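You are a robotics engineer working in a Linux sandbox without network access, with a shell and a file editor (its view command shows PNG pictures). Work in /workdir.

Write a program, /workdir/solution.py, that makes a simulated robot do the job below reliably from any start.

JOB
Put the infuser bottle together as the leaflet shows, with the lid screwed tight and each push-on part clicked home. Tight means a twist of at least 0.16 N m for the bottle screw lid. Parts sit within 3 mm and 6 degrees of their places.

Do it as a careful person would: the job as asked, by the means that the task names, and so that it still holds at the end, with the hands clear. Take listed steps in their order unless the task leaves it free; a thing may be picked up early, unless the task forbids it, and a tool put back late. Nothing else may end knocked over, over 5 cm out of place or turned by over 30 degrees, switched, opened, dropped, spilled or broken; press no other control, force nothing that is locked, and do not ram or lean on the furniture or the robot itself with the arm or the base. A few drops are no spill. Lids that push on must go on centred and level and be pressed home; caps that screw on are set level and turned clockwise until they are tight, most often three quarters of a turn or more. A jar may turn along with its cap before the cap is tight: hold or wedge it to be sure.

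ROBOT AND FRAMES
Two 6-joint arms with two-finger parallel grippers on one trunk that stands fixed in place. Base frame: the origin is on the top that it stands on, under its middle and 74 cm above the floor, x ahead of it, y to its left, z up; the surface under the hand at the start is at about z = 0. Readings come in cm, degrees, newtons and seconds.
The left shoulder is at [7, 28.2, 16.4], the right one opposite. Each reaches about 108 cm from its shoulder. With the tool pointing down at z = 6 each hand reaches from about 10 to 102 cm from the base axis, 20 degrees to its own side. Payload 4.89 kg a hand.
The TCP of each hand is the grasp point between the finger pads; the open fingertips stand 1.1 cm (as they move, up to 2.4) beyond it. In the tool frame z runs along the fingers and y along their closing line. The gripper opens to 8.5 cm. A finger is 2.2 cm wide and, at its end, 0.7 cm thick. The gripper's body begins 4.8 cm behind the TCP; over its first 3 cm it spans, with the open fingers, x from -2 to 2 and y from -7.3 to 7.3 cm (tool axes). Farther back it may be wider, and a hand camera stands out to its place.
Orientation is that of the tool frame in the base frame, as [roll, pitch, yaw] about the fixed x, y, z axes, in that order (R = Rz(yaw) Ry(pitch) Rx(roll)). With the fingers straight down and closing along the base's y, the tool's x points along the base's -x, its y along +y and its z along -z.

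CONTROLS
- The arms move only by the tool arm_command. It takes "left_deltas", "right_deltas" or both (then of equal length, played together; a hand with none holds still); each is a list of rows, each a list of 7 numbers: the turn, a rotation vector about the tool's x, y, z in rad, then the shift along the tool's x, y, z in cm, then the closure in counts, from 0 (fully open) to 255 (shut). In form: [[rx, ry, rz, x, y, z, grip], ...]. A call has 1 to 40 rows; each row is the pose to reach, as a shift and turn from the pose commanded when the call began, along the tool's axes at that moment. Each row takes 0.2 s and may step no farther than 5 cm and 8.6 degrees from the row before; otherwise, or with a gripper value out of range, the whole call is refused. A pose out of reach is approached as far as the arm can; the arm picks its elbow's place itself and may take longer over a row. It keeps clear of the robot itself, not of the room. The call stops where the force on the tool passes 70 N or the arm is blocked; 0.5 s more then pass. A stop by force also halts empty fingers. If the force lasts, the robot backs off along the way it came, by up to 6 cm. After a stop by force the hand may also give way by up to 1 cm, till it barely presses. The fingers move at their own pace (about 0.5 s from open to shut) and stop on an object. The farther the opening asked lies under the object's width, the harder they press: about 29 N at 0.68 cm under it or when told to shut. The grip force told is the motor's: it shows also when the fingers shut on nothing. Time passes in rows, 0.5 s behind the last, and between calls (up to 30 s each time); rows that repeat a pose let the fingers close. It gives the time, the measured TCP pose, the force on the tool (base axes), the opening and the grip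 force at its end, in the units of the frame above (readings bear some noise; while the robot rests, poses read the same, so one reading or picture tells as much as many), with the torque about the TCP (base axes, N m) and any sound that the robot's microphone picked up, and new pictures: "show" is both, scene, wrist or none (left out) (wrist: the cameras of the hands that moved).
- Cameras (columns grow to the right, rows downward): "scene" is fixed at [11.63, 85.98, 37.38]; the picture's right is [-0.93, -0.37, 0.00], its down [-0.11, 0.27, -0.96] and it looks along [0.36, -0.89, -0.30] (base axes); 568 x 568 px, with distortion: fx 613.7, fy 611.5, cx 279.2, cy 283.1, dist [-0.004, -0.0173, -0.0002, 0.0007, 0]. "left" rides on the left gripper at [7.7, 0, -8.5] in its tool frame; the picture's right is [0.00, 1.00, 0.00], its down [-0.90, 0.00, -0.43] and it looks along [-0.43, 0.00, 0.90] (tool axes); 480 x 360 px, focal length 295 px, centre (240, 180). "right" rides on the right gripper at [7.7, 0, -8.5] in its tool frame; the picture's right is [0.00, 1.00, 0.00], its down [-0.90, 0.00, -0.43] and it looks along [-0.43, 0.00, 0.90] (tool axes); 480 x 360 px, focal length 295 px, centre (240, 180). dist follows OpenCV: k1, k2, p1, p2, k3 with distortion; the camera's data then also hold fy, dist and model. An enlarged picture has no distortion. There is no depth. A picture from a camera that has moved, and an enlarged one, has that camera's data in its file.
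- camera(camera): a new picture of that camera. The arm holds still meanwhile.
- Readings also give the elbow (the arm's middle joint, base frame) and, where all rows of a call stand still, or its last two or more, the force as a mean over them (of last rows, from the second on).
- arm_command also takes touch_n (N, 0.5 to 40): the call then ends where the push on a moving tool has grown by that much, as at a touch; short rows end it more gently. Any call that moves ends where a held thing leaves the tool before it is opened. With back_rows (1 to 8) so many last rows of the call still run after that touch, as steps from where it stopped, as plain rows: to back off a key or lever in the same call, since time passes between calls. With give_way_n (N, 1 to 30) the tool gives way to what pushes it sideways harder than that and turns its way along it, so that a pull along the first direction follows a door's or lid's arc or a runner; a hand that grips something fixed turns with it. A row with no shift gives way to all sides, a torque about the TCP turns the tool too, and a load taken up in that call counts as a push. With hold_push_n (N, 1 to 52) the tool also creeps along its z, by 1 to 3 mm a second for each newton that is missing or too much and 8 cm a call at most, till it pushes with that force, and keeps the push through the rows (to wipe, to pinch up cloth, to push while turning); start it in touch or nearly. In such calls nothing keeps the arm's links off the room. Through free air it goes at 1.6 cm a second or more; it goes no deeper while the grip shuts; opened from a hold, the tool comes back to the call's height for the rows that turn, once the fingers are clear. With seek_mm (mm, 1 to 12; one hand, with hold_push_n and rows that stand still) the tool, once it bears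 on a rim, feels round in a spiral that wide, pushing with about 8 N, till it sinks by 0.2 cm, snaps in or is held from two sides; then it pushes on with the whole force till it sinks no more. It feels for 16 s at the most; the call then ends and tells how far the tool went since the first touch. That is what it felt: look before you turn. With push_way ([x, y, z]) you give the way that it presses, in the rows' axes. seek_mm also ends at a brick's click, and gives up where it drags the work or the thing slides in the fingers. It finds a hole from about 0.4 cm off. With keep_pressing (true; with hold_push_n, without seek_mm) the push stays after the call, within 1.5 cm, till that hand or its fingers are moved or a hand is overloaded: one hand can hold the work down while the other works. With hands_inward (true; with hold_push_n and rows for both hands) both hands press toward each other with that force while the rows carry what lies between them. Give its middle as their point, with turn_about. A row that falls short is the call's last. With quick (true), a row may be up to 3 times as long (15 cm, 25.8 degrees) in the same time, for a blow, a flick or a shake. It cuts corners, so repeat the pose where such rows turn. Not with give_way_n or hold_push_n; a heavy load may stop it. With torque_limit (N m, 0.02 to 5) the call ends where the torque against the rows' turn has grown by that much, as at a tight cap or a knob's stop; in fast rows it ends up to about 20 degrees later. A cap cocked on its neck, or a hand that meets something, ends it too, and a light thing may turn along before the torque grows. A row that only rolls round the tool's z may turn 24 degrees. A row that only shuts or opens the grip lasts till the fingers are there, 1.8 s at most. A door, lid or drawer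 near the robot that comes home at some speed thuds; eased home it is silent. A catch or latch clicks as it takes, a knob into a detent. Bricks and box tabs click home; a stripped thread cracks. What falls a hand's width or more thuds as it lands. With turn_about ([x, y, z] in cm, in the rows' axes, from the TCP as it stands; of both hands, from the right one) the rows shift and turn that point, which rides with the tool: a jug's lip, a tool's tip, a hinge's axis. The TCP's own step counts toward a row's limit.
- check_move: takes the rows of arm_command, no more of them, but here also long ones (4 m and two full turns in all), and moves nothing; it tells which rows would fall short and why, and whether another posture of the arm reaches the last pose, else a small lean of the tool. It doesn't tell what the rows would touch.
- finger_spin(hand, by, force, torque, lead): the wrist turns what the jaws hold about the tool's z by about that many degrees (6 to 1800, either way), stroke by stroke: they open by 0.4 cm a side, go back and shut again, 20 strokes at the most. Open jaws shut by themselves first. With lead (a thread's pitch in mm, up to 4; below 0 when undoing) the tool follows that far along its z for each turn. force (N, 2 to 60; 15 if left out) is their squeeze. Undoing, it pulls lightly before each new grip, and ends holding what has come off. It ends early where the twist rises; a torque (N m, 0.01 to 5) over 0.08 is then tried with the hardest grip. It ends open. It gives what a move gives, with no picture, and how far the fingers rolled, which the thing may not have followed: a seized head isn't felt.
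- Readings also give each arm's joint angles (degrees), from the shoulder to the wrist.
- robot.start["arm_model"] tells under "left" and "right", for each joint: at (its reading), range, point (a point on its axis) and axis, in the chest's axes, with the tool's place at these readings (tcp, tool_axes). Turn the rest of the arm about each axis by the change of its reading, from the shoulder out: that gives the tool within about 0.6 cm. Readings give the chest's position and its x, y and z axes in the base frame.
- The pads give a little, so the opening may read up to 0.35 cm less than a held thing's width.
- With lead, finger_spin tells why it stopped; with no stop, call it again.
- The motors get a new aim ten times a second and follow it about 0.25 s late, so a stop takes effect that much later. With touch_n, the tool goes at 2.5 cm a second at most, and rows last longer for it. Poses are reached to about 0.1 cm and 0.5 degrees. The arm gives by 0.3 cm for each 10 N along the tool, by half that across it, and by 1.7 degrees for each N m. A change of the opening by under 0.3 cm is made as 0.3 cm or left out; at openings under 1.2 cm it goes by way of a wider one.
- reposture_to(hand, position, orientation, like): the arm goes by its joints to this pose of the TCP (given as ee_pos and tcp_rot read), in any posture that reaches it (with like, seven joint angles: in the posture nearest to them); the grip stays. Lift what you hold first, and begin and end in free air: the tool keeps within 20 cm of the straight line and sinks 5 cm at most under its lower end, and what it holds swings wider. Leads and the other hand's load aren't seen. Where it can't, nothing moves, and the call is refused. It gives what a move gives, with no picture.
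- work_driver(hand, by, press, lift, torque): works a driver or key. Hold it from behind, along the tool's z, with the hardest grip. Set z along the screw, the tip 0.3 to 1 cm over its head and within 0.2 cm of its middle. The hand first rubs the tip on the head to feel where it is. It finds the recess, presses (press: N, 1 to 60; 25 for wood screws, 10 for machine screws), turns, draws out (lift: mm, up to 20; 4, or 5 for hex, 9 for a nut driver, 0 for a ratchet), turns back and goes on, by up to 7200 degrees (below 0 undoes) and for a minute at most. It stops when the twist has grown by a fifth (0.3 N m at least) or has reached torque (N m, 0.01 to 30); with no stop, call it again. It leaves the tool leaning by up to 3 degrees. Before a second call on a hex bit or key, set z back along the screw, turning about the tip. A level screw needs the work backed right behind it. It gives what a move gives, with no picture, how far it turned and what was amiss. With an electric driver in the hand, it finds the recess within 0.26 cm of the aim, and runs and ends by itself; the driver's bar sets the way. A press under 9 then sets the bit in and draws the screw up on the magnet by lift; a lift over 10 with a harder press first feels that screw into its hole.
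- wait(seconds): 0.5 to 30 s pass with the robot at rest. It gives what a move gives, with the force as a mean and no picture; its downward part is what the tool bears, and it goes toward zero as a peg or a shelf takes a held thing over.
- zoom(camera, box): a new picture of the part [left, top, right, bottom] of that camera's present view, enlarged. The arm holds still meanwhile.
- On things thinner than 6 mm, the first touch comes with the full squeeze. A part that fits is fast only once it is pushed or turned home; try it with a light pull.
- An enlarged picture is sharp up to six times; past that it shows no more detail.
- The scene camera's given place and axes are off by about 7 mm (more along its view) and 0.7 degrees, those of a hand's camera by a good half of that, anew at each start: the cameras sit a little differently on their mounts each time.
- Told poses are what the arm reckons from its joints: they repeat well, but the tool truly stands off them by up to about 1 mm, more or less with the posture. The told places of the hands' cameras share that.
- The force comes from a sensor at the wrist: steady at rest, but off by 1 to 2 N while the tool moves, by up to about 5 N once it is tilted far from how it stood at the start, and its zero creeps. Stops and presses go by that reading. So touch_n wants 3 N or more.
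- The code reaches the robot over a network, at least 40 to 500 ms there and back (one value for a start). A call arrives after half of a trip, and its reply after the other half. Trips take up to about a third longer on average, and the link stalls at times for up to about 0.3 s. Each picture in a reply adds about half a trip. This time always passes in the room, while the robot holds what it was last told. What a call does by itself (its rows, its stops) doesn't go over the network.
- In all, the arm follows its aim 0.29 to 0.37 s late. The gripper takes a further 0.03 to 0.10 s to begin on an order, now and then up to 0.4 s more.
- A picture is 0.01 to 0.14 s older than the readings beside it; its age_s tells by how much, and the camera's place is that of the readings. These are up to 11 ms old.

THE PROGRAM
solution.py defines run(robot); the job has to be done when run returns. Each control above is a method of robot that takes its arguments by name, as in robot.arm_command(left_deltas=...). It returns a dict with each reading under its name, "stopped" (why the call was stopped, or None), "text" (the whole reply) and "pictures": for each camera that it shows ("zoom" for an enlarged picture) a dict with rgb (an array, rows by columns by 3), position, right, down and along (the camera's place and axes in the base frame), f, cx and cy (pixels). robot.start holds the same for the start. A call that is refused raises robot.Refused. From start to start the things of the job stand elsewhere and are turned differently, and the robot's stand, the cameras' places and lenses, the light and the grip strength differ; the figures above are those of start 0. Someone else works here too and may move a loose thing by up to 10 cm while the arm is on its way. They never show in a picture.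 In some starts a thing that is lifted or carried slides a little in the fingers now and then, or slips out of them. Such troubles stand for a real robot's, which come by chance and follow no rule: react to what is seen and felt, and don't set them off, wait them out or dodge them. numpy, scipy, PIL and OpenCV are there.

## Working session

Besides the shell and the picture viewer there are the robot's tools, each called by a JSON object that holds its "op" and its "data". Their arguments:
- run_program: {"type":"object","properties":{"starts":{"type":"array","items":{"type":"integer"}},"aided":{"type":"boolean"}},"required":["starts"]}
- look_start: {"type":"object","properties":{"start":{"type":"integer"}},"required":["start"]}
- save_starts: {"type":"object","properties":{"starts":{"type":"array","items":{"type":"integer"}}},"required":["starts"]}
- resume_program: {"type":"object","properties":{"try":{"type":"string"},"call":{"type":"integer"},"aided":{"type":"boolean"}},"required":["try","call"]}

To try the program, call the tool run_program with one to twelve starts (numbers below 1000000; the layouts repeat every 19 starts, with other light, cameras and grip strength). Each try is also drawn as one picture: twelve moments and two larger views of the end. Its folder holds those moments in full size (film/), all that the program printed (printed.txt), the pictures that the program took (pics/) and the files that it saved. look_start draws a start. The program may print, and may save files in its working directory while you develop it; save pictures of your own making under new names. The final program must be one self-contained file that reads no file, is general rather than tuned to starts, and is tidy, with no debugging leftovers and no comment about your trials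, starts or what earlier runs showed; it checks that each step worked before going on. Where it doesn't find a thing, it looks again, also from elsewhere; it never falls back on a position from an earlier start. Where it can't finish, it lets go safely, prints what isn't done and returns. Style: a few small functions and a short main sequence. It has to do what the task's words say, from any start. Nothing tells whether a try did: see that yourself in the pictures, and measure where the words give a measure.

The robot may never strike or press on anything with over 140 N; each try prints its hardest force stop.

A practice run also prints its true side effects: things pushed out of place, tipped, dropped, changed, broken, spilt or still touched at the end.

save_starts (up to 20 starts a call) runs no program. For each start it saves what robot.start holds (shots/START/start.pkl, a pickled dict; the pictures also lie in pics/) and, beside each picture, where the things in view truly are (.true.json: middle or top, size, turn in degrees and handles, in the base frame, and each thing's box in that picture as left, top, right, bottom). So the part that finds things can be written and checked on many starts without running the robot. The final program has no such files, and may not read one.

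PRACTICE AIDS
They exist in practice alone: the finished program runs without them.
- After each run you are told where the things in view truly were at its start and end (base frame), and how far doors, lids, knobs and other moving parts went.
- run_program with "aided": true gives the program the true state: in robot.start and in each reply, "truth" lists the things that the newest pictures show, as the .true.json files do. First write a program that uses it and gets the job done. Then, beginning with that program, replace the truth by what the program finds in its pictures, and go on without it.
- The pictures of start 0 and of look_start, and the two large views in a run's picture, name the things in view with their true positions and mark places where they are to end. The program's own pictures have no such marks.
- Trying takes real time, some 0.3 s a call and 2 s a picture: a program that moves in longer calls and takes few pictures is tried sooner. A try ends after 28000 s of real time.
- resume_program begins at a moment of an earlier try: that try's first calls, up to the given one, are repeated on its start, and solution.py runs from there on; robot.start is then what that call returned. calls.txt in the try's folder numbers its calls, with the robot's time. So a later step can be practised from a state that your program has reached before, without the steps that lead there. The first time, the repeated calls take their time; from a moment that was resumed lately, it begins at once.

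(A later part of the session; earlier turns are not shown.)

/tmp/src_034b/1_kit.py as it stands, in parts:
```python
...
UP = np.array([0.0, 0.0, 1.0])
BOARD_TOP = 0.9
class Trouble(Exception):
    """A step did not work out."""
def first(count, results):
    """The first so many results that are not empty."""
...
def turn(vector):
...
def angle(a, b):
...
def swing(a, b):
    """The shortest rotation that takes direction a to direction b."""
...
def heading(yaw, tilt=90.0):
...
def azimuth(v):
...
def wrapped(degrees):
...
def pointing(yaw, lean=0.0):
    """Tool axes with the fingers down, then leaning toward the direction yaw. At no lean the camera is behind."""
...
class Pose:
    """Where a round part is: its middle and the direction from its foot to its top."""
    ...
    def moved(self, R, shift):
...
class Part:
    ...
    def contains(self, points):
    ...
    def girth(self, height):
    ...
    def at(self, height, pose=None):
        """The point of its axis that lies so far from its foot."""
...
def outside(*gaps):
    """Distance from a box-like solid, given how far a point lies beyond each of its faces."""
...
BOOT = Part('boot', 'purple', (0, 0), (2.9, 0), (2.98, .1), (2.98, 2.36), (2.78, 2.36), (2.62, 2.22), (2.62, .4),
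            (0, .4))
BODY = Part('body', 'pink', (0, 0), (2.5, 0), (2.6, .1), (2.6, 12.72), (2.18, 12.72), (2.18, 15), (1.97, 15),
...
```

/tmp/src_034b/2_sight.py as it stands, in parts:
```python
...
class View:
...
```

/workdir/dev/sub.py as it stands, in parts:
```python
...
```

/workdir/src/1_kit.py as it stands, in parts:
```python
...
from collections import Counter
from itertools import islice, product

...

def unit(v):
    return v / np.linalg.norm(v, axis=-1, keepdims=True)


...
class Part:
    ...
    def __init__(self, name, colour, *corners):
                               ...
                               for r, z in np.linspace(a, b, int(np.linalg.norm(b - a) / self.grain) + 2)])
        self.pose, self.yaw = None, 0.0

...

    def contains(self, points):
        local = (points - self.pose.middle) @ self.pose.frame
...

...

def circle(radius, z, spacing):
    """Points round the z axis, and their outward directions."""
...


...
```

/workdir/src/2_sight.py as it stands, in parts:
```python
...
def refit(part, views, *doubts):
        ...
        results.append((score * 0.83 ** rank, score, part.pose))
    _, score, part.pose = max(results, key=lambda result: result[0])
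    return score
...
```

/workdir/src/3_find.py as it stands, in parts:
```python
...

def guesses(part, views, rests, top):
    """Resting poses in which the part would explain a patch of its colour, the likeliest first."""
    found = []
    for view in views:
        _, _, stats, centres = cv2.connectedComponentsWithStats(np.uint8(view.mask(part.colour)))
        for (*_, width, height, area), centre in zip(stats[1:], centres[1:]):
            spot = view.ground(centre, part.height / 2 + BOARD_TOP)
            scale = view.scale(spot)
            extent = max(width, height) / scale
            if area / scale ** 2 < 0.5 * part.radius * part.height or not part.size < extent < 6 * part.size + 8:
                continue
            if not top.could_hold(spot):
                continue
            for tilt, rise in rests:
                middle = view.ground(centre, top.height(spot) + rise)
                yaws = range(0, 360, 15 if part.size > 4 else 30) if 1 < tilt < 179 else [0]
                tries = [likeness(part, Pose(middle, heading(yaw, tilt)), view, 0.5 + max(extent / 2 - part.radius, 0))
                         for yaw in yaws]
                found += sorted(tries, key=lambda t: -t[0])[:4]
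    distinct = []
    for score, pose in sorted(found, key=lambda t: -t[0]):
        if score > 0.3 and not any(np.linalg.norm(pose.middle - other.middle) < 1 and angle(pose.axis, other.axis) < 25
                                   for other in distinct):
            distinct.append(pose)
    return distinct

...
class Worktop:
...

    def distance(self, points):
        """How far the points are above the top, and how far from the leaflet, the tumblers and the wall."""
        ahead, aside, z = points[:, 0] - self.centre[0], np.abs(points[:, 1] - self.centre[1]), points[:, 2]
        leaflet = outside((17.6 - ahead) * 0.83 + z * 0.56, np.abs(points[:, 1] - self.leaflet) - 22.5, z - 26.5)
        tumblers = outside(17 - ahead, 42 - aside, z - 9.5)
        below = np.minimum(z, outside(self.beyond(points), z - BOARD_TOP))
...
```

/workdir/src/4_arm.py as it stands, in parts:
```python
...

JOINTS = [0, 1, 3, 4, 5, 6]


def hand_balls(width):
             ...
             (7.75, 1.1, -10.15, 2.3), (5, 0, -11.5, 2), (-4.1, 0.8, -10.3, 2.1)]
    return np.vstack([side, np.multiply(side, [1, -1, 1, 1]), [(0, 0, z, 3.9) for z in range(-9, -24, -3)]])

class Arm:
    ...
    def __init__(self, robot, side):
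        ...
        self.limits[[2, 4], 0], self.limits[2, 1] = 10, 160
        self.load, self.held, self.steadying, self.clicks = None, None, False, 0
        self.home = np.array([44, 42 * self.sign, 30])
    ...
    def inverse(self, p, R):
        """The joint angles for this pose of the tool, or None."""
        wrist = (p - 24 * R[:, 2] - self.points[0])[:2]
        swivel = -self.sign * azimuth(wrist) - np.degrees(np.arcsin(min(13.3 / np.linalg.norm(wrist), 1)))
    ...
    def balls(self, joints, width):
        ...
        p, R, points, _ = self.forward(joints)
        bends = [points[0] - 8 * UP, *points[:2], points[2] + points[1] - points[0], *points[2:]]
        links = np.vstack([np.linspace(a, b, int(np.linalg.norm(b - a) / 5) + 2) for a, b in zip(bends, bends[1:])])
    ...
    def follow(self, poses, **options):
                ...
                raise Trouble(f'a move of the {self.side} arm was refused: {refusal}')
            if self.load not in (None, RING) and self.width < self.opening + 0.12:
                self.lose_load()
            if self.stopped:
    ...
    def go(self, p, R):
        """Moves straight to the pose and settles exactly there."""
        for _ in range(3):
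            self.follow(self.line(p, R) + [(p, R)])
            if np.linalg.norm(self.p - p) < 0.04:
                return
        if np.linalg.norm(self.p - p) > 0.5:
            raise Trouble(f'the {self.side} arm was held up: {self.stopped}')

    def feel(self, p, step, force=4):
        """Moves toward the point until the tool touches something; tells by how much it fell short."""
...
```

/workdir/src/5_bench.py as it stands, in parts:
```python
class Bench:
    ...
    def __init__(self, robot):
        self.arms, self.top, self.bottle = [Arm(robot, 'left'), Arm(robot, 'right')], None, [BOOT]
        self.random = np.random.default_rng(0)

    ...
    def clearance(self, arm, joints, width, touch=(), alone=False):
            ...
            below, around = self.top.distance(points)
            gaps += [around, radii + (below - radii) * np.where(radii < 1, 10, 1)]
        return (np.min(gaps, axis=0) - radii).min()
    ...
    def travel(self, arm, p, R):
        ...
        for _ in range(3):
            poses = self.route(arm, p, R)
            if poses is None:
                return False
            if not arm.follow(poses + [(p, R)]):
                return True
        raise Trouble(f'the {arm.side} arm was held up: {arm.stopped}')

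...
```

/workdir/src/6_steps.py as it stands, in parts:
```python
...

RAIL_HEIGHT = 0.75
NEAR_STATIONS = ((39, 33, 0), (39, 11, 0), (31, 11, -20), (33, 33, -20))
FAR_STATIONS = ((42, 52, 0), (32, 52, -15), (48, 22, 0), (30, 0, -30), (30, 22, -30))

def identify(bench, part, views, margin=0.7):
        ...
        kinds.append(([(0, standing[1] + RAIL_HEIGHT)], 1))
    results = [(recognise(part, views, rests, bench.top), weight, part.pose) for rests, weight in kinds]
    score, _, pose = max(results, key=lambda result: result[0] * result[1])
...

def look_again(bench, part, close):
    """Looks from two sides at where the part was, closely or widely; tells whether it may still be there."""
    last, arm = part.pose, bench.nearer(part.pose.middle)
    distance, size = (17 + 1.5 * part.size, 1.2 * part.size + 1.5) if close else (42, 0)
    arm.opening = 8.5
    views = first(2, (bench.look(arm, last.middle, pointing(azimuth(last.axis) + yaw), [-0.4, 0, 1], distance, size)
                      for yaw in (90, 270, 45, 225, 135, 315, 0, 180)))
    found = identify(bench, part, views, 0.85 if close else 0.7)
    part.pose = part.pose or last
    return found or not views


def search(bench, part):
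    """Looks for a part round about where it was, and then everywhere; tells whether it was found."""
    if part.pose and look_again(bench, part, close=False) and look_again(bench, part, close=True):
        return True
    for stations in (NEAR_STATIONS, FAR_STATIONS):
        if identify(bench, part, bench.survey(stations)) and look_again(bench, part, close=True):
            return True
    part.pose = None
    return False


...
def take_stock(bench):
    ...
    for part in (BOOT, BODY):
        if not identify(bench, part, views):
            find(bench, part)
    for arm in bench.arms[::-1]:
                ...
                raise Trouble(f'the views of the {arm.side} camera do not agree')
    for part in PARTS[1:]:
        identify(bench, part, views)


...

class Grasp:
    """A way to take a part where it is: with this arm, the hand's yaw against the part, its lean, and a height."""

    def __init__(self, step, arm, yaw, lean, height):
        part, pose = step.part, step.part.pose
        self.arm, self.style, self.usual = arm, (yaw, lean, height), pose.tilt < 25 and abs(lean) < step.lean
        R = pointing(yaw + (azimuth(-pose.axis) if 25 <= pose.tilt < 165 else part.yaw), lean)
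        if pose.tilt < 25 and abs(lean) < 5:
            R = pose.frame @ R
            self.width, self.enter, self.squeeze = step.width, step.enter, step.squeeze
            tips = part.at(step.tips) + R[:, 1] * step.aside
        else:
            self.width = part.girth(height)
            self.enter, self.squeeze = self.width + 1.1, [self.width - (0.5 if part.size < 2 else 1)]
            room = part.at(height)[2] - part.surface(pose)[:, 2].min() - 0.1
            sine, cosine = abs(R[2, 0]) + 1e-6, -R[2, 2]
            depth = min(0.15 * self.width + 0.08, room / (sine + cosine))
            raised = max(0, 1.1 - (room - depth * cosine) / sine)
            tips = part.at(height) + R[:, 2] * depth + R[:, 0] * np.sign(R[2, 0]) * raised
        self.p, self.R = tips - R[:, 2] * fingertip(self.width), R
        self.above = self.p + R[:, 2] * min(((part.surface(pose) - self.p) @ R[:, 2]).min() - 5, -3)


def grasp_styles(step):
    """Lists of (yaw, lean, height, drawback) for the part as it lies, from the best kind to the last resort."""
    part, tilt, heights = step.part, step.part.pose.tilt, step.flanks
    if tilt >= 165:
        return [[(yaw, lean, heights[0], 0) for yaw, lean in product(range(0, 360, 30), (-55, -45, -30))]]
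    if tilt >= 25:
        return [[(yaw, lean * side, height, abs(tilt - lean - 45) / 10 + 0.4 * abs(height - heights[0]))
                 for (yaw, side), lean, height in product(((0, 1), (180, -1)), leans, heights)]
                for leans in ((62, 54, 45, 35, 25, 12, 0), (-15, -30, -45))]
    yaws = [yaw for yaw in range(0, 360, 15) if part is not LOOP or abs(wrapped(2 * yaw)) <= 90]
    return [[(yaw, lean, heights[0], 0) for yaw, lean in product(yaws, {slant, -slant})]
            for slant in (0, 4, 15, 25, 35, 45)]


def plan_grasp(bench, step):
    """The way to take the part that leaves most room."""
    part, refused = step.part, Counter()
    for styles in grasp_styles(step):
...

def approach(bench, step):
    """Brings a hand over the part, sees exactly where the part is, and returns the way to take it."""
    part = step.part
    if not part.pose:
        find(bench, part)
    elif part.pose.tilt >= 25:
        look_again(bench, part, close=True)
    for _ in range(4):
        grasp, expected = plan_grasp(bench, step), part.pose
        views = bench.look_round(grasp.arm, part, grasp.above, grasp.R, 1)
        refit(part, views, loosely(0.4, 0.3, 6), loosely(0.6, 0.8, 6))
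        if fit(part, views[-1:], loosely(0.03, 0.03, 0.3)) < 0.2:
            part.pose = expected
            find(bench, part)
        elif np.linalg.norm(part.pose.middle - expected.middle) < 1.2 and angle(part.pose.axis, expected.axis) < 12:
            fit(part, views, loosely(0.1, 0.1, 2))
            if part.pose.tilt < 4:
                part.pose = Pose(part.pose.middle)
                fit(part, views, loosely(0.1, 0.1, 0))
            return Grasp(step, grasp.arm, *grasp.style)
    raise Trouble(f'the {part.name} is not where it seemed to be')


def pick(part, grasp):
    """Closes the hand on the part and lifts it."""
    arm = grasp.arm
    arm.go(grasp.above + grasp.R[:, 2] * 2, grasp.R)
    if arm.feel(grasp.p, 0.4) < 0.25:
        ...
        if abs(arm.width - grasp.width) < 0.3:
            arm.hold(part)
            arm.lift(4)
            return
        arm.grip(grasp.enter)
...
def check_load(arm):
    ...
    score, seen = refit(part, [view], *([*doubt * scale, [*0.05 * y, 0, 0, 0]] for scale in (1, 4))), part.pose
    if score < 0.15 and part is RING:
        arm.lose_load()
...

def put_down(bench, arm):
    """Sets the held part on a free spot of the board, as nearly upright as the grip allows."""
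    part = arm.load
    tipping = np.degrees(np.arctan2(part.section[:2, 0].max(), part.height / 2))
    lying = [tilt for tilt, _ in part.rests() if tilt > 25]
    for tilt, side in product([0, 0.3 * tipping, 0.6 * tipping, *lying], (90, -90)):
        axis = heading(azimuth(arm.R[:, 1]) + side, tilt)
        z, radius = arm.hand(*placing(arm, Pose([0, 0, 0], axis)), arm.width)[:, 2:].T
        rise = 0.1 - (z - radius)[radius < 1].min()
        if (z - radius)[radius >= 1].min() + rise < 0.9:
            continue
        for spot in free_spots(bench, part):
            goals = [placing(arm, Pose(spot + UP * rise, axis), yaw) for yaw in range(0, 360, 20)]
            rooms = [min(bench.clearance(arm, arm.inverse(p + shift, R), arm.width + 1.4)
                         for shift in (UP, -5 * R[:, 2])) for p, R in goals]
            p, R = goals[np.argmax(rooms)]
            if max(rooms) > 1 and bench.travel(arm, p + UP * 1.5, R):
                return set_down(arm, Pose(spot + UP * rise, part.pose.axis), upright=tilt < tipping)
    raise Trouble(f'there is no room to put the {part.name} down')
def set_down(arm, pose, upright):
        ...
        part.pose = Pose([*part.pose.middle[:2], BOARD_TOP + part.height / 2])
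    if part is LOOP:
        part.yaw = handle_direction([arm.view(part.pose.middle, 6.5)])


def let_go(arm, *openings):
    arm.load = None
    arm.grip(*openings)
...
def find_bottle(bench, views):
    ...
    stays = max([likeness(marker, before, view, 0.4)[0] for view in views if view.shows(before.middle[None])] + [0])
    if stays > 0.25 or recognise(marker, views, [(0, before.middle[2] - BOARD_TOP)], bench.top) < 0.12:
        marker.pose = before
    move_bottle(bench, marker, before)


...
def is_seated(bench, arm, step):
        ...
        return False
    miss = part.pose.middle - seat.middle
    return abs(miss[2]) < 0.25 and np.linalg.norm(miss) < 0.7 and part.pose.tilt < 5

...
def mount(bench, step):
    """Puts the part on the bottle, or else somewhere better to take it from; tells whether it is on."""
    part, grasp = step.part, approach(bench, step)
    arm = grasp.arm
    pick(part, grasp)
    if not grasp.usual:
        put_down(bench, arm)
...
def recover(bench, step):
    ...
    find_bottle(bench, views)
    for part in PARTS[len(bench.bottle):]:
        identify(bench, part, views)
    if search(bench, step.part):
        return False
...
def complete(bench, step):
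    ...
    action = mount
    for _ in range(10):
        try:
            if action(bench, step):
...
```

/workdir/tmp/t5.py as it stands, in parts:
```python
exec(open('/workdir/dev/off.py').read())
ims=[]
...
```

```bash
cd /workdir && awk '/^\[614 /{f=1} f' runs/034_start6/log.txt | cut -c1-175 | grep -v "check:\|identify [^s]\|identify se\|identify sp\|'grip': 8.5" | grep -v "cand.*score 0.[0-3]\|fit approach" | head -64
```

```text
[614 888s]    cand strainer score 0.52 lik 0.88 [27.98 12.48  1.79] tilt 148.3 err [-0.02 -0.02 -0.01] true tilt 148 az -47 true yaw -145.0
[614 888s]   = identify strainer [27.98 12.48  1.79] tilt 148.3 err [-0.02 -0.02 -0.01] true tilt 148 az -47 true yaw -145.0 -> True
[614 888s]  > approach strainer
[620 903s]    cand strainer score 0.56 lik 0.89 [27.99 12.5   1.77] tilt 148.3 err [-0.01 -0.   -0.03] true tilt 148 az -48 true yaw -145.0
[620 903s]   = identify strainer [27.99 12.5   1.77] tilt 148.3 err [-0.01 -0.   -0.03] true tilt 148 az -48 true yaw -145.0 -> True
[622 903s]   = plan_grasp strainer [27.99 12.5   1.77] tilt 148.3 err [-0.01 -0.   -0.03] true tilt 148 az -48 true yaw -145.0 -> ('left', (180, 0, 0.66))
[628 915s]  > pick strainer
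[632 922s]     l {'touch_n': 4} p [27.79 12.53  3.7 ] tip 1.55 w 4.84 F [-0.7, 0.0, -0.3] Mz -0.02 j6 -15.3  
[636 927s]     l {'grip': 2.67, 'gf': 23.2} p [27.85 12.47  3.65] tip 1.34 w 3.67 F [-0.7, 0.0, -0.2] Mz -0.02 j6 -15.3  
[639 931s]  > put_down strainer left
[642 933s]    fit check_load strainer [108] score 0.36 moved [-0.02 -0.04  0.09] [31.74 21.93  3.53] tilt 147.2 err [0.04 0.03 0.03] true tilt 145 az -48 true yaw -146.0
[642 933s]    fit check_load strainer [108] score 0.36 moved [-0.03 -0.03  0.1 ] [31.73 21.94  3.54] tilt 147.8 err [0.03 0.04 0.04] true tilt 145 az -48 true yaw -146.0
[642 933s]   = check_load strainer [31.76 21.97  3.43] tilt 146.9 err [ 0.06  0.07 -0.07] true tilt 145 az -48 true yaw -146.0 -> 
[644 938s]     l {'touch_n': 4} p [31.66 22.05  3.58] tip 1.27 w 3.67 F [-0.3, 0.2, 1.1] Mz -0.01 j6 -34.8 stopped in row 12 (left hand): the force on the tool changed 
[645 940s]     l {'grip': 3.57, 'gf': 0.0} p [31.66 22.05  3.57] tip 1.25 w 3.6 F [-0.4, 0.3, 0.4] Mz -0.01 j6 -34.8  
[646 941s]     l {'grip': 3.97, 'gf': 0.1} p [31.66 22.05  3.57] tip 1.29 w 4.0 F [-0.5, 0.6, 0.4] Mz 0.0 j6 -34.8  
[647 943s]     l {'grip': 5.07, 'gf': 0.2} p [31.66 22.05  3.57] tip 1.46 w 5.11 F [-0.5, 0.5, 0.6] Mz -0.01 j6 -34.8  
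[648 944s] = mount strainer [31.78 22.    1.76] tilt 146.9 err [ 0.08  0.1  -1.74] true tilt 145 az -48 true yaw -146.0 -> False
[648 944s]  > approach strainer
[654 956s]    cand strainer score 0.45 lik 0.64 [31.7  21.91  1.79] tilt 148.1 err [ 0.    0.01 -0.01] true tilt 148 az -90 true yaw -150.0
[654 956s]   = identify strainer [31.7  21.91  1.79] tilt 148.1 err [ 0.    0.01 -0.01] true tilt 148 az -90 true yaw -150.0 -> True
[656 956s]   = plan_grasp strainer [31.7  21.91  1.79] tilt 148.1 err [ 0.    0.01 -0.01] true tilt 148 az -90 true yaw -150.0 -> ('left', (180, -25, 0.66))
[662 965s]  > pick strainer
[666 972s]     l {'touch_n': 4} p [31.68 21.38  3.62] tip 1.46 w 4.81 F [-1.9, 0.5, -0.5] Mz -0.11 j6 -55.6  
[668 975s]     l {'grip': 2.67, 'gf': 22.1} p [31.68 21.39  3.6 ] tip 1.28 w 3.64 F [-2.7, -0.2, -0.4] Mz -0.16 j6 -55.3  
[671 978s]  > put_down strainer left
[674 980s]    fit check_load strainer [113] score 0.34 moved [-0.02 -0.02  0.01] [31.77 21.97  3.5 ] tilt 147.3 err [-0.03 -0.03 -0.  ] true tilt 147 az -88 true yaw -150.0
[674 980s]    fit check_load strainer [113] score 0.36 moved [-0.01 -0.03 -0.09] [31.77 21.96  3.4 ] tilt 148.7 err [-0.03 -0.04 -0.1 ] true tilt 147 az -88 true yaw -150.0
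[674 980s]   = check_load strainer [31.79 21.99  3.49] tilt 146.9 err [-0.01 -0.01 -0.01] true tilt 147 az -88 true yaw -150.0 -> 
[678 987s]     l {'touch_n': 4} p [31.8  21.43  3.58] tip 1.26 w 3.64 F [-1.6, -0.5, 0.4] Mz -0.09 j6 -55.9 stopped in row 11 (left hand): the force on the tool changed 
[679 989s]     l {'grip': 3.53, 'gf': 2.1} p [31.8  21.43  3.57] tip 1.25 w 3.64 F [-1.7, -0.2, -0.1] Mz -0.09 j6 -55.9  
[680 991s]     l {'grip': 3.93, 'gf': 0.0} p [31.8  21.43  3.57] tip 1.28 w 3.92 F [-1.7, 0.0, -0.2] Mz -0.09 j6 -55.9  
[681 992s]     l {'grip': 5.03, 'gf': 0.0} p [31.8  21.43  3.57] tip 1.45 w 5.0 F [-1.8, -0.2, -0.2] Mz -0.09 j6 -55.9  
[684 996s] = mount strainer [31.79 21.95  1.87] tilt 146.5 err [-0.01 -0.05 -1.63] true tilt 147 az -88 true yaw -150.0 -> False
[684 996s]  > approach strainer
[690 1008s]    cand strainer score 0.51 lik 0.87 [31.82 22.    1.83] tilt 147.7 err [ 0.02 -0.    0.03] true tilt 148 az -88 true yaw -150.0
[690 1008s]   = identify strainer [31.82 22.    1.83] tilt 147.7 err [ 0.02 -0.    0.03] true tilt 148 az -88 true yaw -150.0 -> True
[692 1008s]   = plan_grasp strainer [31.82 22.    1.83] tilt 147.7 err [ 0.02 -0.    0.03] true tilt 148 az -88 true yaw -150.0 -> ('left', (180, -25, 0.66))
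[698 1018s]  > pick strainer
[701 1023s]     l {'touch_n': 4} p [31.76 21.41  3.52] tip 1.36 w 4.81 F [-2.3, -0.7, -0.6] Mz -0.15 j6 -55.5  
[703 1026s]     l {'grip': 2.67, 'gf': 22.2} p [31.82 21.47  3.61] tip 1.29 w 3.64 F [-1.4, 0.2, -1.0] Mz -0.1 j6 -55.4  
[705 1029s]  > put_down strainer left
[708 1030s]    fit check_load strainer [118] score 0.37 moved [-0.03  0.02 -0.01] [31.68 22.04  3.38] tilt 147.2 err [-0.02 -0.06 -0.02] true tilt 147 az -89 true yaw -150.0
[708 1030s]    fit check_load strainer [118] score 0.37 moved [-0.03  0.02 -0.01] [31.68 22.05  3.38] tilt 148.1 err [-0.02 -0.05 -0.02] true tilt 147 az -89 true yaw -150.0
[708 1030s]   = check_load strainer [31.71 22.02  3.39] tilt 146.9 err [ 0.01 -0.08 -0.01] true tilt 147 az -89 true yaw -150.0 -> 
[712 1038s]     l {'touch_n': 4} p [31.74 21.48  3.6 ] tip 1.28 w 3.64 F [-2.0, -0.1, 0.5] Mz -0.12 j6 -56.0 stopped in row 13 (left hand): the force on the tool changed 
[713 1040s]     l {'grip': 3.53, 'gf': 0.9} p [31.73 21.49  3.59] tip 1.27 w 3.64 F [-2.3, -0.3, -0.6] Mz -0.13 j6 -56.0  
[714 1041s]     l {'grip': 3.93, 'gf': 0.0} p [31.73 21.49  3.58] tip 1.29 w 3.92 F [-1.9, -0.2, -0.6] Mz -0.11 j6 -56.0  
[715 1043s]     l {'grip': 5.03, 'gf': 0.0} p [31.73 21.49  3.58] tip 1.46 w 5.0 F [-2.0, -0.3, -0.6] Mz -0.11 j6 -56.0  
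[716 1044s] = mount strainer [31.71 21.97  1.85] tilt 146.9 err [ 0.01 -0.13 -1.55] true tilt 147 az -89 true yaw -150.0 -> False
[716 1044s]  > approach strainer
[722 1056s]    cand strainer score 0.53 lik 0.87 [31.67 22.05  1.75] tilt 148.2 err [-0.03 -0.05 -0.05] true tilt 148 az -88 true yaw -149.0
[722 1056s]   = identify strainer [31.67 22.05  1.75] tilt 148.2 err [-0.03 -0.05 -0.05] true tilt 148 az -88 true yaw -149.0 -> True
[724 1056s]   = plan_grasp strainer [31.67 22.05  1.75] tilt 148.2 err [-0.03 -0.05 -0.05] true tilt 148 az -88 true yaw -149.0 -> ('left', (180, -25, 0.66))
[730 1066s]  > pick strainer
[733 1072s]     l {'touch_n': 4} p [31.67 21.56  3.55] tip 1.39 w 4.81 F [-1.9, 0.2, -0.2] Mz -0.12 j6 -55.6  
[737 1078s]     l {'grip': 2.67, 'gf': 22.6} p [31.71 21.55  3.55] tip 1.23 w 3.64 F [-1.7, -0.2, -0.3] Mz -0.1 j6 -55.6  
[740 1082s]  > put_down strainer left
[743 1083s]    fit check_load strainer [123] score 0.36 moved [ 0.01 -0.01  0.05] [31.73 21.88  3.48] tilt 147.0 err [-0.07 -0.02 -0.12] true tilt 146 az -88 true yaw -150.0
[743 1083s]    fit check_load strainer [123] score 0.38 moved [0.  0.  0.1] [31.72 21.89  3.52] tilt 147.5 err [-0.08 -0.01 -0.08] true tilt 146 az -88 true yaw -150.0
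[743 1083s]   = check_load strainer [31.72 21.89  3.42] tilt 146.6 err [-0.08 -0.01 -0.18] true tilt 146 az -88 true yaw -150.0 -> 
[747 1090s]     l {'touch_n': 4} p [31.79 21.49  3.55] tip 1.23 w 3.64 F [-1.7, -0.5, 0.6] Mz -0.1 j6 -56.6 stopped in row 12 (left hand): the force on the tool changed 
[748 1092s]     l {'grip': 3.53, 'gf': 2.1} p [31.79 21.48  3.54] tip 1.22 w 3.64 F [-1.7, -0.4, -0.3] Mz -0.09 j6 -56.6  
[749 1094s]     l {'grip': 3.93, 'gf': 0.0} p [31.79 21.48  3.55] tip 1.26 w 3.89 F [-1.8, -0.3, -0.1] Mz -0.11 j6 -56.6  
```

```bash
cd /workdir && cat > /tmp/e.py <<'E'
import sys; sys.path.insert(0,'/workdir/dev')
from sub import *
K,S,F,A,B,T=(f'/workdir/src/{n}.py' for n in '1_kit 2_sight 3_find 4_arm 5_bench 6_steps'.split())
s=open(K).read(); i=s.index("        self.pose, self.yaw = None, 0.0"); j=s.index("    def contains(")
s=s[:i]+'''        rows, columns = np.nonzero(self.solid)
        balance = np.average(rows, weights=columns) / 50
        self.tipping = np.degrees(np.arctan2(self.section[:2, 0].max(), balance))
        self.rests = rests(self.section, [0, balance - self.height / 2])
        self.pose, self.yaw, self.decoys = None, 0.0, []

'''+s[j:]
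open(K,'w').write(s)
sub(K,('''    def distance(self, points):
        """How far the points are from the cylinder that encloses the part."""
        local = (points - self.pose.middle) @ self.pose.frame
        return outside(np.hypot(local[:, 0], local[:, 1]) - self.radius, np.abs(local[:, 2]) - self.height / 2)
''','''    def distance(self, points, pose=None):
        """How far the points are from the cylinder that encloses the part."""
        pose = pose or self.pose
        x, y, z = ((points - pose.middle) @ pose.frame).T
        return outside(np.hypot(x, y) - self.radius, np.abs(z) - self.height / 2)
'''),('''def circle(radius, z, spacing):''','''def rests(section, balance):
    """How a part with this section and point of balance can lie on a flat top, as (tilt, height of its middle)."""
    outline = np.vstack([section, section * [-1, 1]])
    hull = ConvexHull(outline)
    return sorted((np.degrees(np.arccos(-nz)), -offset)
                  for (nr, nz, offset), (a, b) in zip(hull.equations, outline[hull.simplices])
                  if nr > -1e-6 and min((balance - a) @ unit(b - a), (balance - b) @ unit(a - b)) > -0.11 * offset)


def circle(radius, z, spacing):'''))

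block(F,'guesses','''
def guesses(part, views, rests, top):
    """Resting poses in which the part would explain a patch of its colour, the likeliest first."""
    found = []
    for view in views:
        _, _, stats, centres = cv2.connectedComponentsWithStats(np.uint8(view.mask(part.colour)))
        for (*_, width, height, area), centre in zip(stats[1:], centres[1:]):
            spot = view.ground(centre, part.height / 2 + BOARD_TOP)
            scale = view.scale(spot)
            extent = max(width, height) / scale
            if area / scale ** 2 < 0.5 * part.radius * part.height or not part.size < extent < 6 * part.size + 8:
                continue
            if not top.could_hold(spot):
                continue
            for tilt, rise in rests:
                middle, reach = view.ground(centre, top.height(spot) + rise), 0.5 + max(extent / 2 - part.radius, 0)
                yaws = range(0, 360, 15 if part.size > 4 else 30) if 1 < tilt < 179 else [0]
                found += best_first(likeness(part, Pose(middle, heading(yaw, tilt)), view, reach) for yaw in yaws)[:4]
    distinct = []
    for score, pose in best_first(found):
        near = [other for other in distinct if np.linalg.norm(pose.middle - other.middle) < 1]
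        if score > 0.3 and len(near) < 5 and all(angle(pose.axis, other.axis) > 25 for other in near):
            distinct.append(pose)
    return distinct
''')
block(F,'recognise','''
def sightings(part, views, rests, top):
    """Poses in which the views may show the part, with scores."""
    found, before = [], part.pose
    for guess in guesses(part, views, rests, top)[:10]:
        part.pose = guess
        showing = [view for view in views if view.shows(part.surface(guess)[::99]).mean() > 0.8]
        if showing:
            score = fit(part, showing, loosely(0.4, 0.4, 7 if 1 < guess.tilt < 179 else 3))
            score *= np.mean([likeness(part, part.pose, view, 0.3)[0] for view in showing])
            found.append((score / (1 + ((part.pose.middle[2] - guess.middle[2]) / 0.8) ** 4), part.pose))
    part.pose = before
    return found


def neck_first(pose, views):
    """The body's pose, turned end for end if the fine lines of its thread show at the other end."""
    neck = np.array([circle(2.2, z, 0.3)[0] for z in np.arange(5.3, 7.1, 0.1)]) @ pose.frame.T
    views = [view for view in views if view.shows(np.array([BODY.at(1, pose), BODY.at(14, pose)])).all()]
    here, there = (sum(np.median(np.abs(np.diff(sample(view.log[..., 1], view.project(pose.middle + end)), axis=0)))
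                       for view in views) for end in (neck, -neck))
    return Pose(pose.middle, -pose.axis) if there > 1.2 * here else pose
''')
sub(K,('''def unit(v):''','''def best_first(scored):
    return sorted(scored, key=lambda item: -item[0])


def unit(v):'''))
sub(S,('''    _, score, part.pose = max(results, key=lambda result: result[0])''','''    _, score, part.pose = best_first(results)[0]'''))
sub(K,('from itertools import islice, product','from itertools import islice, permutations, product'))

sub(A,('''    return np.vstack([side, np.multiply(side, [1, -1, 1, 1]), [(0, 0, z, 3.9) for z in range(-9, -24, -3)]])''',
'''    stem = [(0, 0, -9, 3.9), (0, 0, -12, 3.9), (0, 0, -15, 4.5), (0, 0, -19, 4.8), (0, 0, -WRIST, 6)]
    return np.vstack([side, np.multiply(side, [1, -1, 1, 1]), stem])'''),
('JOINTS = [0, 1, 3, 4, 5, 6]\n','JOINTS = [0, 1, 3, 4, 5, 6]\nWRIST = 24\n'),
('wrist = (p - 24 * R[:, 2]','wrist = (p - WRIST * R[:, 2]'),
("points[2] + points[1] - points[0], *points[2:]]","points[2] + points[1] - points[0], *points[2:5], p - WRIST * R[:, 2]]"),
("            if self.load not in (None, RING) and self.width < self.opening + 0.12:\n",
 "            pinched = abs(self.width - self.opening) > 0.12 or self.load is RING and self.opening > 1\n            if self.load and (not pinched or 'left the tool' in str(self.stopped)):\n"),
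('''        for _ in range(3):
            self.follow(self.line(p, R) + [(p, R)])
            if np.linalg.norm(self.p - p) < 0.04:
                return
''','''        for _ in range(3):
            if self.follow(self.line(p, R) + [(p, R)]) or np.linalg.norm(self.p - p) < 0.04:
                break
'''),
("self.load, self.held, self.steadying, self.clicks = None, None, False, 0","self.load, self.held, self.loose, self.steadying, self.clicks = None, None, 8.5, False, 0"))
sub(B,('''        for _ in range(3):
            poses = self.route(arm, p, R)
            if poses is None:
                return False
            if not arm.follow(poses + [(p, R)]):
                return True
        raise Trouble(f'the {arm.side} arm was held up: {arm.stopped}')
''','''        poses = self.route(arm, p, R)
        if poses and arm.follow(poses + [(p, R)]):
            self.caution += 1.5
            raise Trouble(f'the {arm.side} arm was held up: {arm.stopped}')
        return poses is not None
'''),("self.random = np.random.default_rng(0)","self.random, self.caution = np.random.default_rng(0), 0.5"),
("gaps += [around, radii","gaps += [around - self.caution, radii"))

block(T,'identify','''
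def places(bench, part, views, margin):
    """The likeliest poses of the part in the views, with scores: it stands unless it lies by that margin."""
    standing, *lying = [rest for rest in part.rests if rest[0] < 179 or part not in (SLEEVE, LOOP, RING)]
    kinds = [([standing], 1), (lying, margin)]
    if part in (LOOP, STRAINER, RING):
        kinds.append(([(0, standing[1] + RAIL_HEIGHT)], 1))
    found = [(score * weight * 0.5 ** sum(np.linalg.norm(pose.middle - decoy) < 2 for decoy in part.decoys), pose)
             for rests, weight in kinds for score, pose in sightings(part, views, rests, bench.top)]
    taken = [other for other in bench.bottle if other.pose and other.colour == part.colour]
    distinct = []
    for score, pose in best_first(found):
        if all(other.distance(pose.middle) > 0 for other in taken):
            if all(part.distance(pose.middle, other) > 0 for _, other in distinct):
                distinct.append((score, pose))
    return distinct[:4]


def share_out(parts, options):
    """The best-scoring poses for the parts, one or none for each, that don't put one part within another."""
    def worth(choice):
        placed = [(part, pose) for part, (_, pose) in zip(parts, choice) if pose]
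        apart = all(part.distance(other.middle, pose) > 0 for (part, pose), (_, other) in permutations(placed, 2))
        return apart * sum(score for score, _ in choice)

    return [pose for _, pose in max(product(*([(0.1, None), *found] for found in options)), key=worth)]


def identify(bench, wanted, views, margin=0.7):
    """Finds the wanted parts in the views, among the loose ones of their colours; tells whether all are shown."""
    for colour in {part.colour for part in wanted}:
        group = [part for part in PARTS if part.colour == colour and (part in wanted or part not in bench.bottle)]
        before = [part.pose for part in group]
        for part in group:
            part.pose = None
        poses = share_out(group, [places(bench, part, views, margin) for part in group])
        for part, pose, old in zip(group, poses, before):
            ousted = old and any(other and part.distance(other.middle, old) < 0 for other in poses)
            part.pose = pose if pose or ousted or part in wanted else old
            if pose and part is BODY:
                part.pose = neck_first(pose, views)
            if pose and part is LOOP:
                part.yaw = handle_direction(views)
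    return all(part.pose for part in wanted)
''')
block(T,'look_again','''
def look_again(bench, part, close):
    """Looks from two sides at where the part was, closely or widely; tells whether it may still be there."""
    last, arm = part.pose, bench.nearer(part.pose.middle)
    distances, size = ((17 + 1.5 * part.size, 36), 1.2 * part.size + 1.5) if close else ((42,), 0)
    arm.opening = 8.5
    stances = [(pointing(azimuth(last.axis) + yaw), distance)
               for distance, yaw in product(distances, (90, 270, 45, 225, 135, 315, 0, 180))]
    views = first(2, (bench.look(arm, last.middle, R, SIGHT, distance, size) for R, distance in stances
                      if in_sight(part, last.middle - R @ SIGHT * distance)))
    found = views and identify(bench, [part], views, 0.85 if close else 0.7)
    if close and views:
        part.decoys = [] if found else [*part.decoys, last.middle]
    part.pose = part.pose or last
    return found or not views


def in_sight(part, eye):
    """Whether the other parts leave most of this one in view."""
    points = part.surface(part.pose)[::99]
    return all(hidden(points, eye, other).mean() < 0.2 for other in PARTS if other.pose and other is not part)
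''')
sub(T,("RAIL_HEIGHT = 0.75\n","RAIL_HEIGHT = 0.75\nSIGHT = heading(180, 22)\n"),
("identify(bench, part, bench.survey(stations))","identify(bench, [part], bench.survey(stations))"),
("        if not identify(bench, part, views):\n            find","        if not identify(bench, [part], views):\n            find"),
("""    for part in PARTS[1:]:
        identify(bench, part, views)
""","    identify(bench, PARTS[1:], views)\n"),
("""    for part in PARTS[len(bench.bottle):]:
        identify(bench, part, views)
""","    identify(bench, PARTS[len(bench.bottle):], views)\n"))
s=open(T).read(); i=s.index('class Grasp:'); j=s.index('def approach(')
s=s[:i]+'''class Grasp:
    """A way to take a part where it is: by the hand's yaw against the part, its lean, and a height on the part."""

    def __init__(self, step, yaw, lean, height):
        part, pose = step.part, step.part.pose
        self.style, self.usual, self.tolerance = (yaw, lean, height), pose.tilt < 25 and abs(lean) < step.lean, 0.25
        R = pointing(yaw + (azimuth(-pose.axis) if 25 <= pose.tilt < 165 else part.yaw), lean)
        if pose.tilt < 25 and abs(lean) < 5:
            R = pose.frame @ R
            self.width, self.enter, self.squeeze = step.width, step.enter, step.squeeze
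            tips = part.at(step.tips) + R[:, 1] * step.aside
        else:
            point, surface = part.at(height), part.surface(pose)
            self.width = part.girth(height)
            self.squeeze = [self.width - (0.5 if part.size < 2 else 1)]
            if abs(R[:, 1] @ pose.axis) > 0.1 and pose.tilt >= 25 or part in (RING, SLEEVE):
                across = (surface - point) @ R[:, 1]
                point = point + R[:, 1] * (across.min() + across.max()) / 2
                self.width, self.tolerance, self.squeeze = np.ptp(across), np.ptp(across) - 0.2, [0]
            self.enter, room = self.width + 1.1, point[2] - surface[:, 2].min() - 0.1
            sine, cosine = abs(R[2, 0]) + 1e-6, -R[2, 2]
            depth = min(0.15 * self.width + 0.08 if self.squeeze[0] else 2, room / (sine + cosine))
            raised = max(0, 1.1 - (room - depth * cosine) / sine)
            tips = point + R[:, 2] * depth + R[:, 0] * np.sign(R[2, 0]) * raised
        self.p, self.R = tips - R[:, 2] * fingertip(min(self.width, 8.5)), R
        self.above = self.p + R[:, 2] * min(((part.surface(pose) - self.p) @ R[:, 2]).min() - 5, -3)
        self.held = pose.moved(R.T, -self.p @ R)


def landings(part, held, width):
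    """Ways to set down a part that is so held with the hand clear of the top, the most upright first.

    Each is the part's tilt, the upward direction in the tool's frame, and the height of the part's middle.
    """
    balls, surface = hand_balls(width), part.surface(held)
    pivot, fingers = unit([0, 1, 0] - held.axis * held.axis[1]), balls[:, 3] < 1
    tilts = [*part.tipping * np.array([0, 0.3, 0.6, 0.75]), *(tilt for tilt, _ in part.rests[1:])]
    for tilt, side in product(tilts, (1, -1)):
        up = turn(pivot * side * np.radians(tilt)) @ held.axis
        heights = balls[:, :3] @ up - balls[:, 3]
        floor = min(heights[fingers].min(), (surface @ up).min()) - 0.1
        if heights[~fingers].min() - floor > 0.9 and (surface @ up).min() - floor < 0.6:
            yield tilt, up, held.middle @ up - floor


def grasp_kinds(step):
    """Lists of ways to take the part as it lies, from the best kind to the last resort."""
    part, tilt = step.part, step.part.pose.tilt
    if tilt < 25:
        yaws = [yaw for yaw in range(0, 360, 15) if part is not LOOP or abs(wrapped(2 * yaw)) <= 90]
        for slant in (0, 4, 15, 25, 35, 45):
            yield [Grasp(step, yaw, lean, step.flanks[0]) for yaw, lean in product(yaws, {slant, -slant})]
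        return
    yaws, leans = range(0, 360, 30), (0, 12, -12, 25, -25, 35, -35, 45, -45, 54, -54, 62, -62)
    square = [Grasp(step, *style) for style in product((0, 180) if tilt < 165 else yaws, leans, step.flanks)]
    ends = [next(landings(part, grasp.held, grasp.width), [180])[0] for grasp in square]
    for low, high in ((0, part.tipping), (part.tipping, tilt - 20), (max(part.tipping, tilt - 20), 181)):
        yield [grasp for grasp, end in zip(square, ends) if low <= end < high]
    askew = [Grasp(step, yaw, lean, part.height / 2) for yaw, lean in product(yaws, leans[:9])]
    yield [grasp for grasp in askew if grasp.enter < 8.5]


def weigh(bench, step, arm, grasp):
    """How good a grasp is with this arm, mostly by the room that it leaves; None if it leaves none."""
    part, height = step.part, grasp.style[2]
    stops = [arm.inverse(p, grasp.R) for p in np.linspace(grasp.p, grasp.above, 3)]
    if part is LOOP and grasp.usual:
        stops.append(arm.inverse(BODY.at(22), turn(UP * np.radians(HANDLE_YAW - part.yaw)) @ grasp.R))
    room = min(bench.clearance(arm, joints, grasp.enter, [part], alone=True) for joints in stops)
    if room < 0.05:
        return None
    strain = np.abs(stops[0] - [25, 15, 115, 130, 90, 0]).max() / 60
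    drawback = abs(grasp.held.tilt - 135) / 10 + 0.4 * abs(height - step.flanks[0]) if part.pose.tilt >= 25 else 0
    return 4 * min(room, 1.5) - strain - drawback + 0.3 * bench.random.random(), arm, grasp


def plan_grasp(bench, step):
    """The best arm and grasp to take the part with."""
    refused = Counter()
    for grasps in grasp_kinds(step):
        options = filter(None, (weigh(bench, step, arm, grasp) for arm, grasp in product(bench.arms, grasps)))
        for _, arm, grasp in best_first(options):
            if refused[arm, grasp.style[1]] < 6:
                bench.park(bench.other(arm))
                arm.opening = grasp.enter
                poses = bench.route(arm, grasp.above, grasp.R)
                if poses and arm.allows(poses + [(grasp.p + grasp.R[:, 2] * 0.3, grasp.R)]):
                    return arm, grasp
                refused[arm, grasp.style[1]] += 1
    raise Trouble(f'no hand can get at the {step.part.name}')


'''+s[j:]
open(T,'w').write(s)
block(T,'approach','''
def approach(bench, step):
    """Brings a hand over the part and sees exactly where the part is; returns the arm and the way to take it."""
    part = step.part
    for _ in range(4):
        if not part.pose:
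            find(bench, part)
        arm, grasp = plan_grasp(bench, step)
        expected, views = part.pose, bench.look_round(arm, part, grasp.above, grasp.R, 1)
        refit(part, views, loosely(0.4, 0.3, 6), loosely(0.6, 0.8, 6))
        if fit(part, views[-1:], loosely(0.03, 0.03, 0.3)) < 0.2:
            part.pose = expected
            find(bench, part)
        elif np.linalg.norm(part.pose.middle - expected.middle) < 1.2 and angle(part.pose.axis, expected.axis) < 12:
            fit(part, views, loosely(0.1, 0.1, 2))
            if part.pose.tilt < 4:
                part.pose = Pose(part.pose.middle)
                fit(part, views, loosely(0.1, 0.1, 0))
            return arm, Grasp(step, *grasp.style)
    raise Trouble(f'the {part.name} is not where it seemed to be')
''')
sub(T,('''def approach(bench, step):
    """Brings a hand over the part and sees exactly where the part is; returns the arm and the way to take it."""
    part = step.part
    for _ in range(4):
        if not part.pose:
            find(bench, part)
''','''def make_sure(bench, part):
    """Looks closely at a part that does not stand, and at the stopper, which from afar looks like the spout."""
    doubtful = part.pose and (part.pose.tilt > 5 or part is STOPPER) and not on_bottle(part)
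    if not part.pose or doubtful and not look_again(bench, part, close=True):
        find(bench, part)


def on_bottle(part):
    return np.linalg.norm((part.pose.middle - BOOT.pose.middle)[:2]) < BOOT.radius


def approach(bench, step):
    """Brings a hand over the part and sees exactly where the part is; returns the arm and the way to take it."""
    part = step.part
    make_sure(bench, part)
    for _ in range(4):
'''),
('''def pick(part, grasp):
    """Closes the hand on the part and lifts it."""
    arm = grasp.arm
''','''def pick(arm, part, grasp):
    """Closes the hand on the part and lifts it."""
'''),('''< 0.3:
            arm.hold(part)
''','''< grasp.tolerance:
            arm.loose = grasp.enter
            arm.hold(part)
'''),
('''    part, grasp = step.part, approach(bench, step)
    arm = grasp.arm
    pick(part, grasp)
''','''    part, (arm, grasp) = step.part, approach(bench, step)
    pick(arm, part, grasp)
'''),
('''    if score < 0.15 and part is RING:''','''    if score < 0.15 and part is RING and arm.opening > 1:'''),
("for _ in range(10):\n        try:","for _ in range(14):\n        try:"),
('''    if stays > 0.25 or recognise(marker, views, [(0, before.middle[2] - BOARD_TOP)], bench.top) < 0.12:
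        marker.pose = before
    move_bottle(bench, marker, before)
''','''    if stays < 0.25:
        found = sightings(marker, views, [(0, before.middle[2] - BOARD_TOP)], bench.top)
        marker.pose = best_first([(0.12, before), *found])[0][1]
        move_bottle(bench, marker, before)
'''),
('''    miss = part.pose.middle - seat.middle
    return abs''','''    if part is LOOP:
        part.yaw = handle_direction([arm.view(seat.middle, 6.5)])
        if abs(wrapped(part.yaw - HANDLE_YAW)) > 5:
            return False
    miss = part.pose.middle - seat.middle
    return abs'''))
block(T,'put_down','''
def put_down(bench, arm):
    """Sets the held part on a free spot of the board: upright, or else with its top pointing away from the bottle."""
    for (_, up, rise), spot in product(landings(arm.load, arm.held, arm.width), free_spots(bench, arm.load)):
        options, outward = [], np.sign(spot[1] - BOOT.pose.middle[1])
        for yaw in np.radians(range(0, 360, 20)):
            R = turn(UP * yaw) @ swing(arm.R @ up, UP) @ arm.R
            p = spot + UP * rise - R @ arm.held.middle
            room = min(bench.clearance(arm, arm.inverse(p + shift, R), arm.loose) for shift in (UP, -5 * R[:, 2]))
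            if room > 1:
                options.append((min(room, 4) + 3 * outward * R[1] @ arm.held.axis, p, R))
        for _, p, R in best_first(options)[:2]:
            if bench.travel(arm, p + UP * 1.5, R):
                return set_down(arm, arm.held.moved(R, p))
    raise Trouble(f'there is no room to put the {arm.load.name} down')
''')
block(T,'set_down','''
def set_down(arm, pose):
    """Lowers the held part till it touches in this pose, and eases the fingers off it."""
    part = arm.load
    check_load(arm)
    p, R = placing(arm, pose)
    arm.go(p + UP * 0.8, R)
    arm.feel(p - UP * 0.6, 0.1)
    let_go(arm, *arm.width + np.sign(arm.loose - arm.width) * np.array([-0.1, 0.3]), arm.loose)
    arm.back_off(min(part.height, 4) + 2)
    if part is LOOP:
        part.yaw = handle_direction([arm.view(part.pose.middle, 6.5)])
''')
E
python /tmp/e.py && cat > /tmp/a.py <<'E'
exec(open('/workdir/dev/off.py').read())
for p in PARTS: print(p.name,'tip %.0f'%p.tipping,np.round(p.rests,2).tolist())
b=fakebench('034_start6',404)
for step in STEPS:
    part=step.part
    for q in PARTS[1:]:
        if q not in b.bottle[:1]: q.pose=None
    for tilt,rise in part.rests[1:]:
        if tilt>179 and part in (LOOP,RING,SLEEVE): continue
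        for az in (90,0):
            part.pose=Pose([31,24,0.9+rise],heading(az,tilt)); t=time.time()
            for a in b.arms: a.p,a.R=np.array([44,42.*a.sign,30]),pointing(0); a.joints=a.inverse(a.p,a.R)
            try:
                arm,g=plan_grasp(b,step); L=next(landings(part,g.held,g.width),None)
                print(part.name,'tilt %.0f az %d'%(tilt,az),arm.side,g.style,'w %.2f'%g.width,'-> land',L and ('%.0f lean %.0f'%(L[0],angle(L[1],-UP))),'%.1fs'%(time.time()-t))
            except Trouble as e: print(part.name,tilt,az,e)
E
python /tmp/a.py
```

```text
boot tip 74 [[0.0, 1.18], [90.0, 2.98], [180.0, 1.18]]
body tip 21 [[0.0, 7.5], [90.0, 2.6], [180.0, 7.5]]
sleeve tip 50 [[0.0, 2.48], [90.0, 2.96], [180.0, 2.48]]
carry loop tip 84 [[0.0, 0.3], [180.0, 0.3]]
basket tip 20 [[0.0, 4.85], [87.25, 2.02], [180.0, 4.85]]
ice stick tip 15 [[0.0, 3.84], [90.0, 1.1], [180.0, 3.84]]
stopper tip 35 [[0.0, 1.0], [51.19, 1.13], [114.64, 0.91], [180.0, 1.0]]
strainer tip 65 [[0.0, 0.86], [146.77, 0.93], [180.0, 0.86]]
seal ring tip 84 [[0.0, 0.24], [180.0, 0.24]]
lid tip 44 [[0.0, 2.35], [90.0, 2.76], [180.0, 2.35]]
spout tip 21 [[0.0, 1.34], [46.85, 1.32], [103.73, 1.0], [180.0, 1.34]]
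cap tip 42 [[0.0, 1.14], [90.0, 1.15], [180.0, 1.14]]
body tilt 90 az 90 left (180, -45, 10.5) w 5.20 -> land 0 lean 45 3.5s
body tilt 90 az 0 left (180, -45, 10.5) w 5.20 -> land 0 lean 45 2.4s
body tilt 180 az 90 left (300, -62, 14.2) w 4.36 -> land 13 lean 105 2.0s
body tilt 180 az 0 left (30, -62, 14.2) w 4.36 -> land 13 lean 105 2.0s
sleeve tilt 90 az 90 left (180, -62, np.float64(2.48)) w 5.92 -> land 0 lean 28 0.6s
sleeve tilt 90 az 0 left (180, -45, np.float64(2.48)) w 5.92 -> land 0 lean 45 0.7s
basket tilt 87 az 90 left (180, -54, 5.3) w 3.60 -> land 0 lean 33 1.5s
basket tilt 87 az 0 left (180, -45, 5.3) w 3.60 -> land 0 lean 42 1.0s
basket tilt 180 az 90 left (270, -62, 5.3) w 3.60 -> land 87 lean 31 9.5s
basket tilt 180 az 0 left (270, -62, 5.3) w 3.60 -> land 87 lean 31 5.7s
ice stick tilt 90 az 90 left (180, -45, 6.5) w 2.20 -> land 0 lean 45 0.8s
ice stick tilt 90 az 0 left (180, -45, 5) w 2.20 -> land 0 lean 45 0.5s
ice stick tilt 180 az 90 left (300, -62, 5) w 2.20 -> land 90 lean 28 4.5s
ice stick tilt 180 az 0 left (270, -62, 5) w 2.20 -> land 90 lean 28 5.7s
stopper tilt 51 az 90 right (180, 0, 0.68) w 2.20 -> land 10 lean 41 0.3s
stopper tilt 51 az 0 left (180, -12, 0.68) w 2.20 -> land 0 lean 39 0.2s
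stopper tilt 115 az 90 left (180, -62, 0.68) w 2.20 -> land 10 lean 42 0.3s
stopper tilt 115 az 0 left (180, -45, 0.68) w 2.20 -> land 21 lean 49 0.2s
stopper tilt 180 az 90 left (30, -62, 0.68) w 2.20 -> land 115 lean 3 2.2s
stopper tilt 180 az 0 left (300, -54, 0.68) w 2.20 -> land 115 lean 11 3.0s
strainer tilt 147 az 90 left (180, -62, 0.66) w 3.68 -> land 39 lean 46 0.3s
strainer tilt 147 az 0 right (0, 35, 0.66) w 3.68 -> land 48 lean 63 0.4s
strainer tilt 180 az 90 left (30, -54, 0.66) w 3.68 -> land 147 lean 21 2.6s
strainer tilt 180 az 0 left (270, -54, 0.66) w 3.68 -> land 147 lean 21 3.8s
lid tilt 90 az 90 left (180, -54, np.float64(2.345)) w 5.52 -> land 0 lean 36 0.5s
lid tilt 90 az 0 left (180, -45, np.float64(2.345)) w 5.52 -> land 0 lean 45 0.3s
lid tilt 180 az 90 left (270, -62, np.float64(2.345)) w 5.52 -> land 90 lean 28 1.9s
lid tilt 180 az 0 left (300, -62, np.float64(2.345)) w 5.52 -> land 90 lean 28 2.2s
spout tilt 47 az 90 right (180, 0, 2.3) w 1.44 -> land 0 lean 47 0.5s
spout tilt 47 az 0 left (180, 0, 2.3) w 1.44 -> land 0 lean 47 0.3s
spout tilt 104 az 90 left (180, -54, 2.3) w 1.44 -> land 0 lean 50 0.3s
spout tilt 104 az 0 left (180, -45, 2.3) w 1.44 -> land 6 lean 52 0.1s
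spout tilt 180 az 90 left (30, -54, 2.3) w 1.44 -> land 104 lean 22 1.3s
spout tilt 180 az 0 left (270, -54, 2.3) w 1.44 -> land 104 lean 22 1.3s
cap tilt 90 az 90 left (180, -25, np.float64(1.14)) w 2.28 -> land 25 lean 40 0.6s
cap tilt 90 az 0 left (180, -45, np.float64(1.14)) w 2.28 -> land 0 lean 45 0.2s
cap tilt 180 az 90 left (300, -62, np.float64(1.14)) w 2.28 -> land 90 lean 28 1.6s
cap tilt 180 az 0 left (270, -54, np.float64(1.14)) w 2.28 -> land 90 lean 36 2.0s
```

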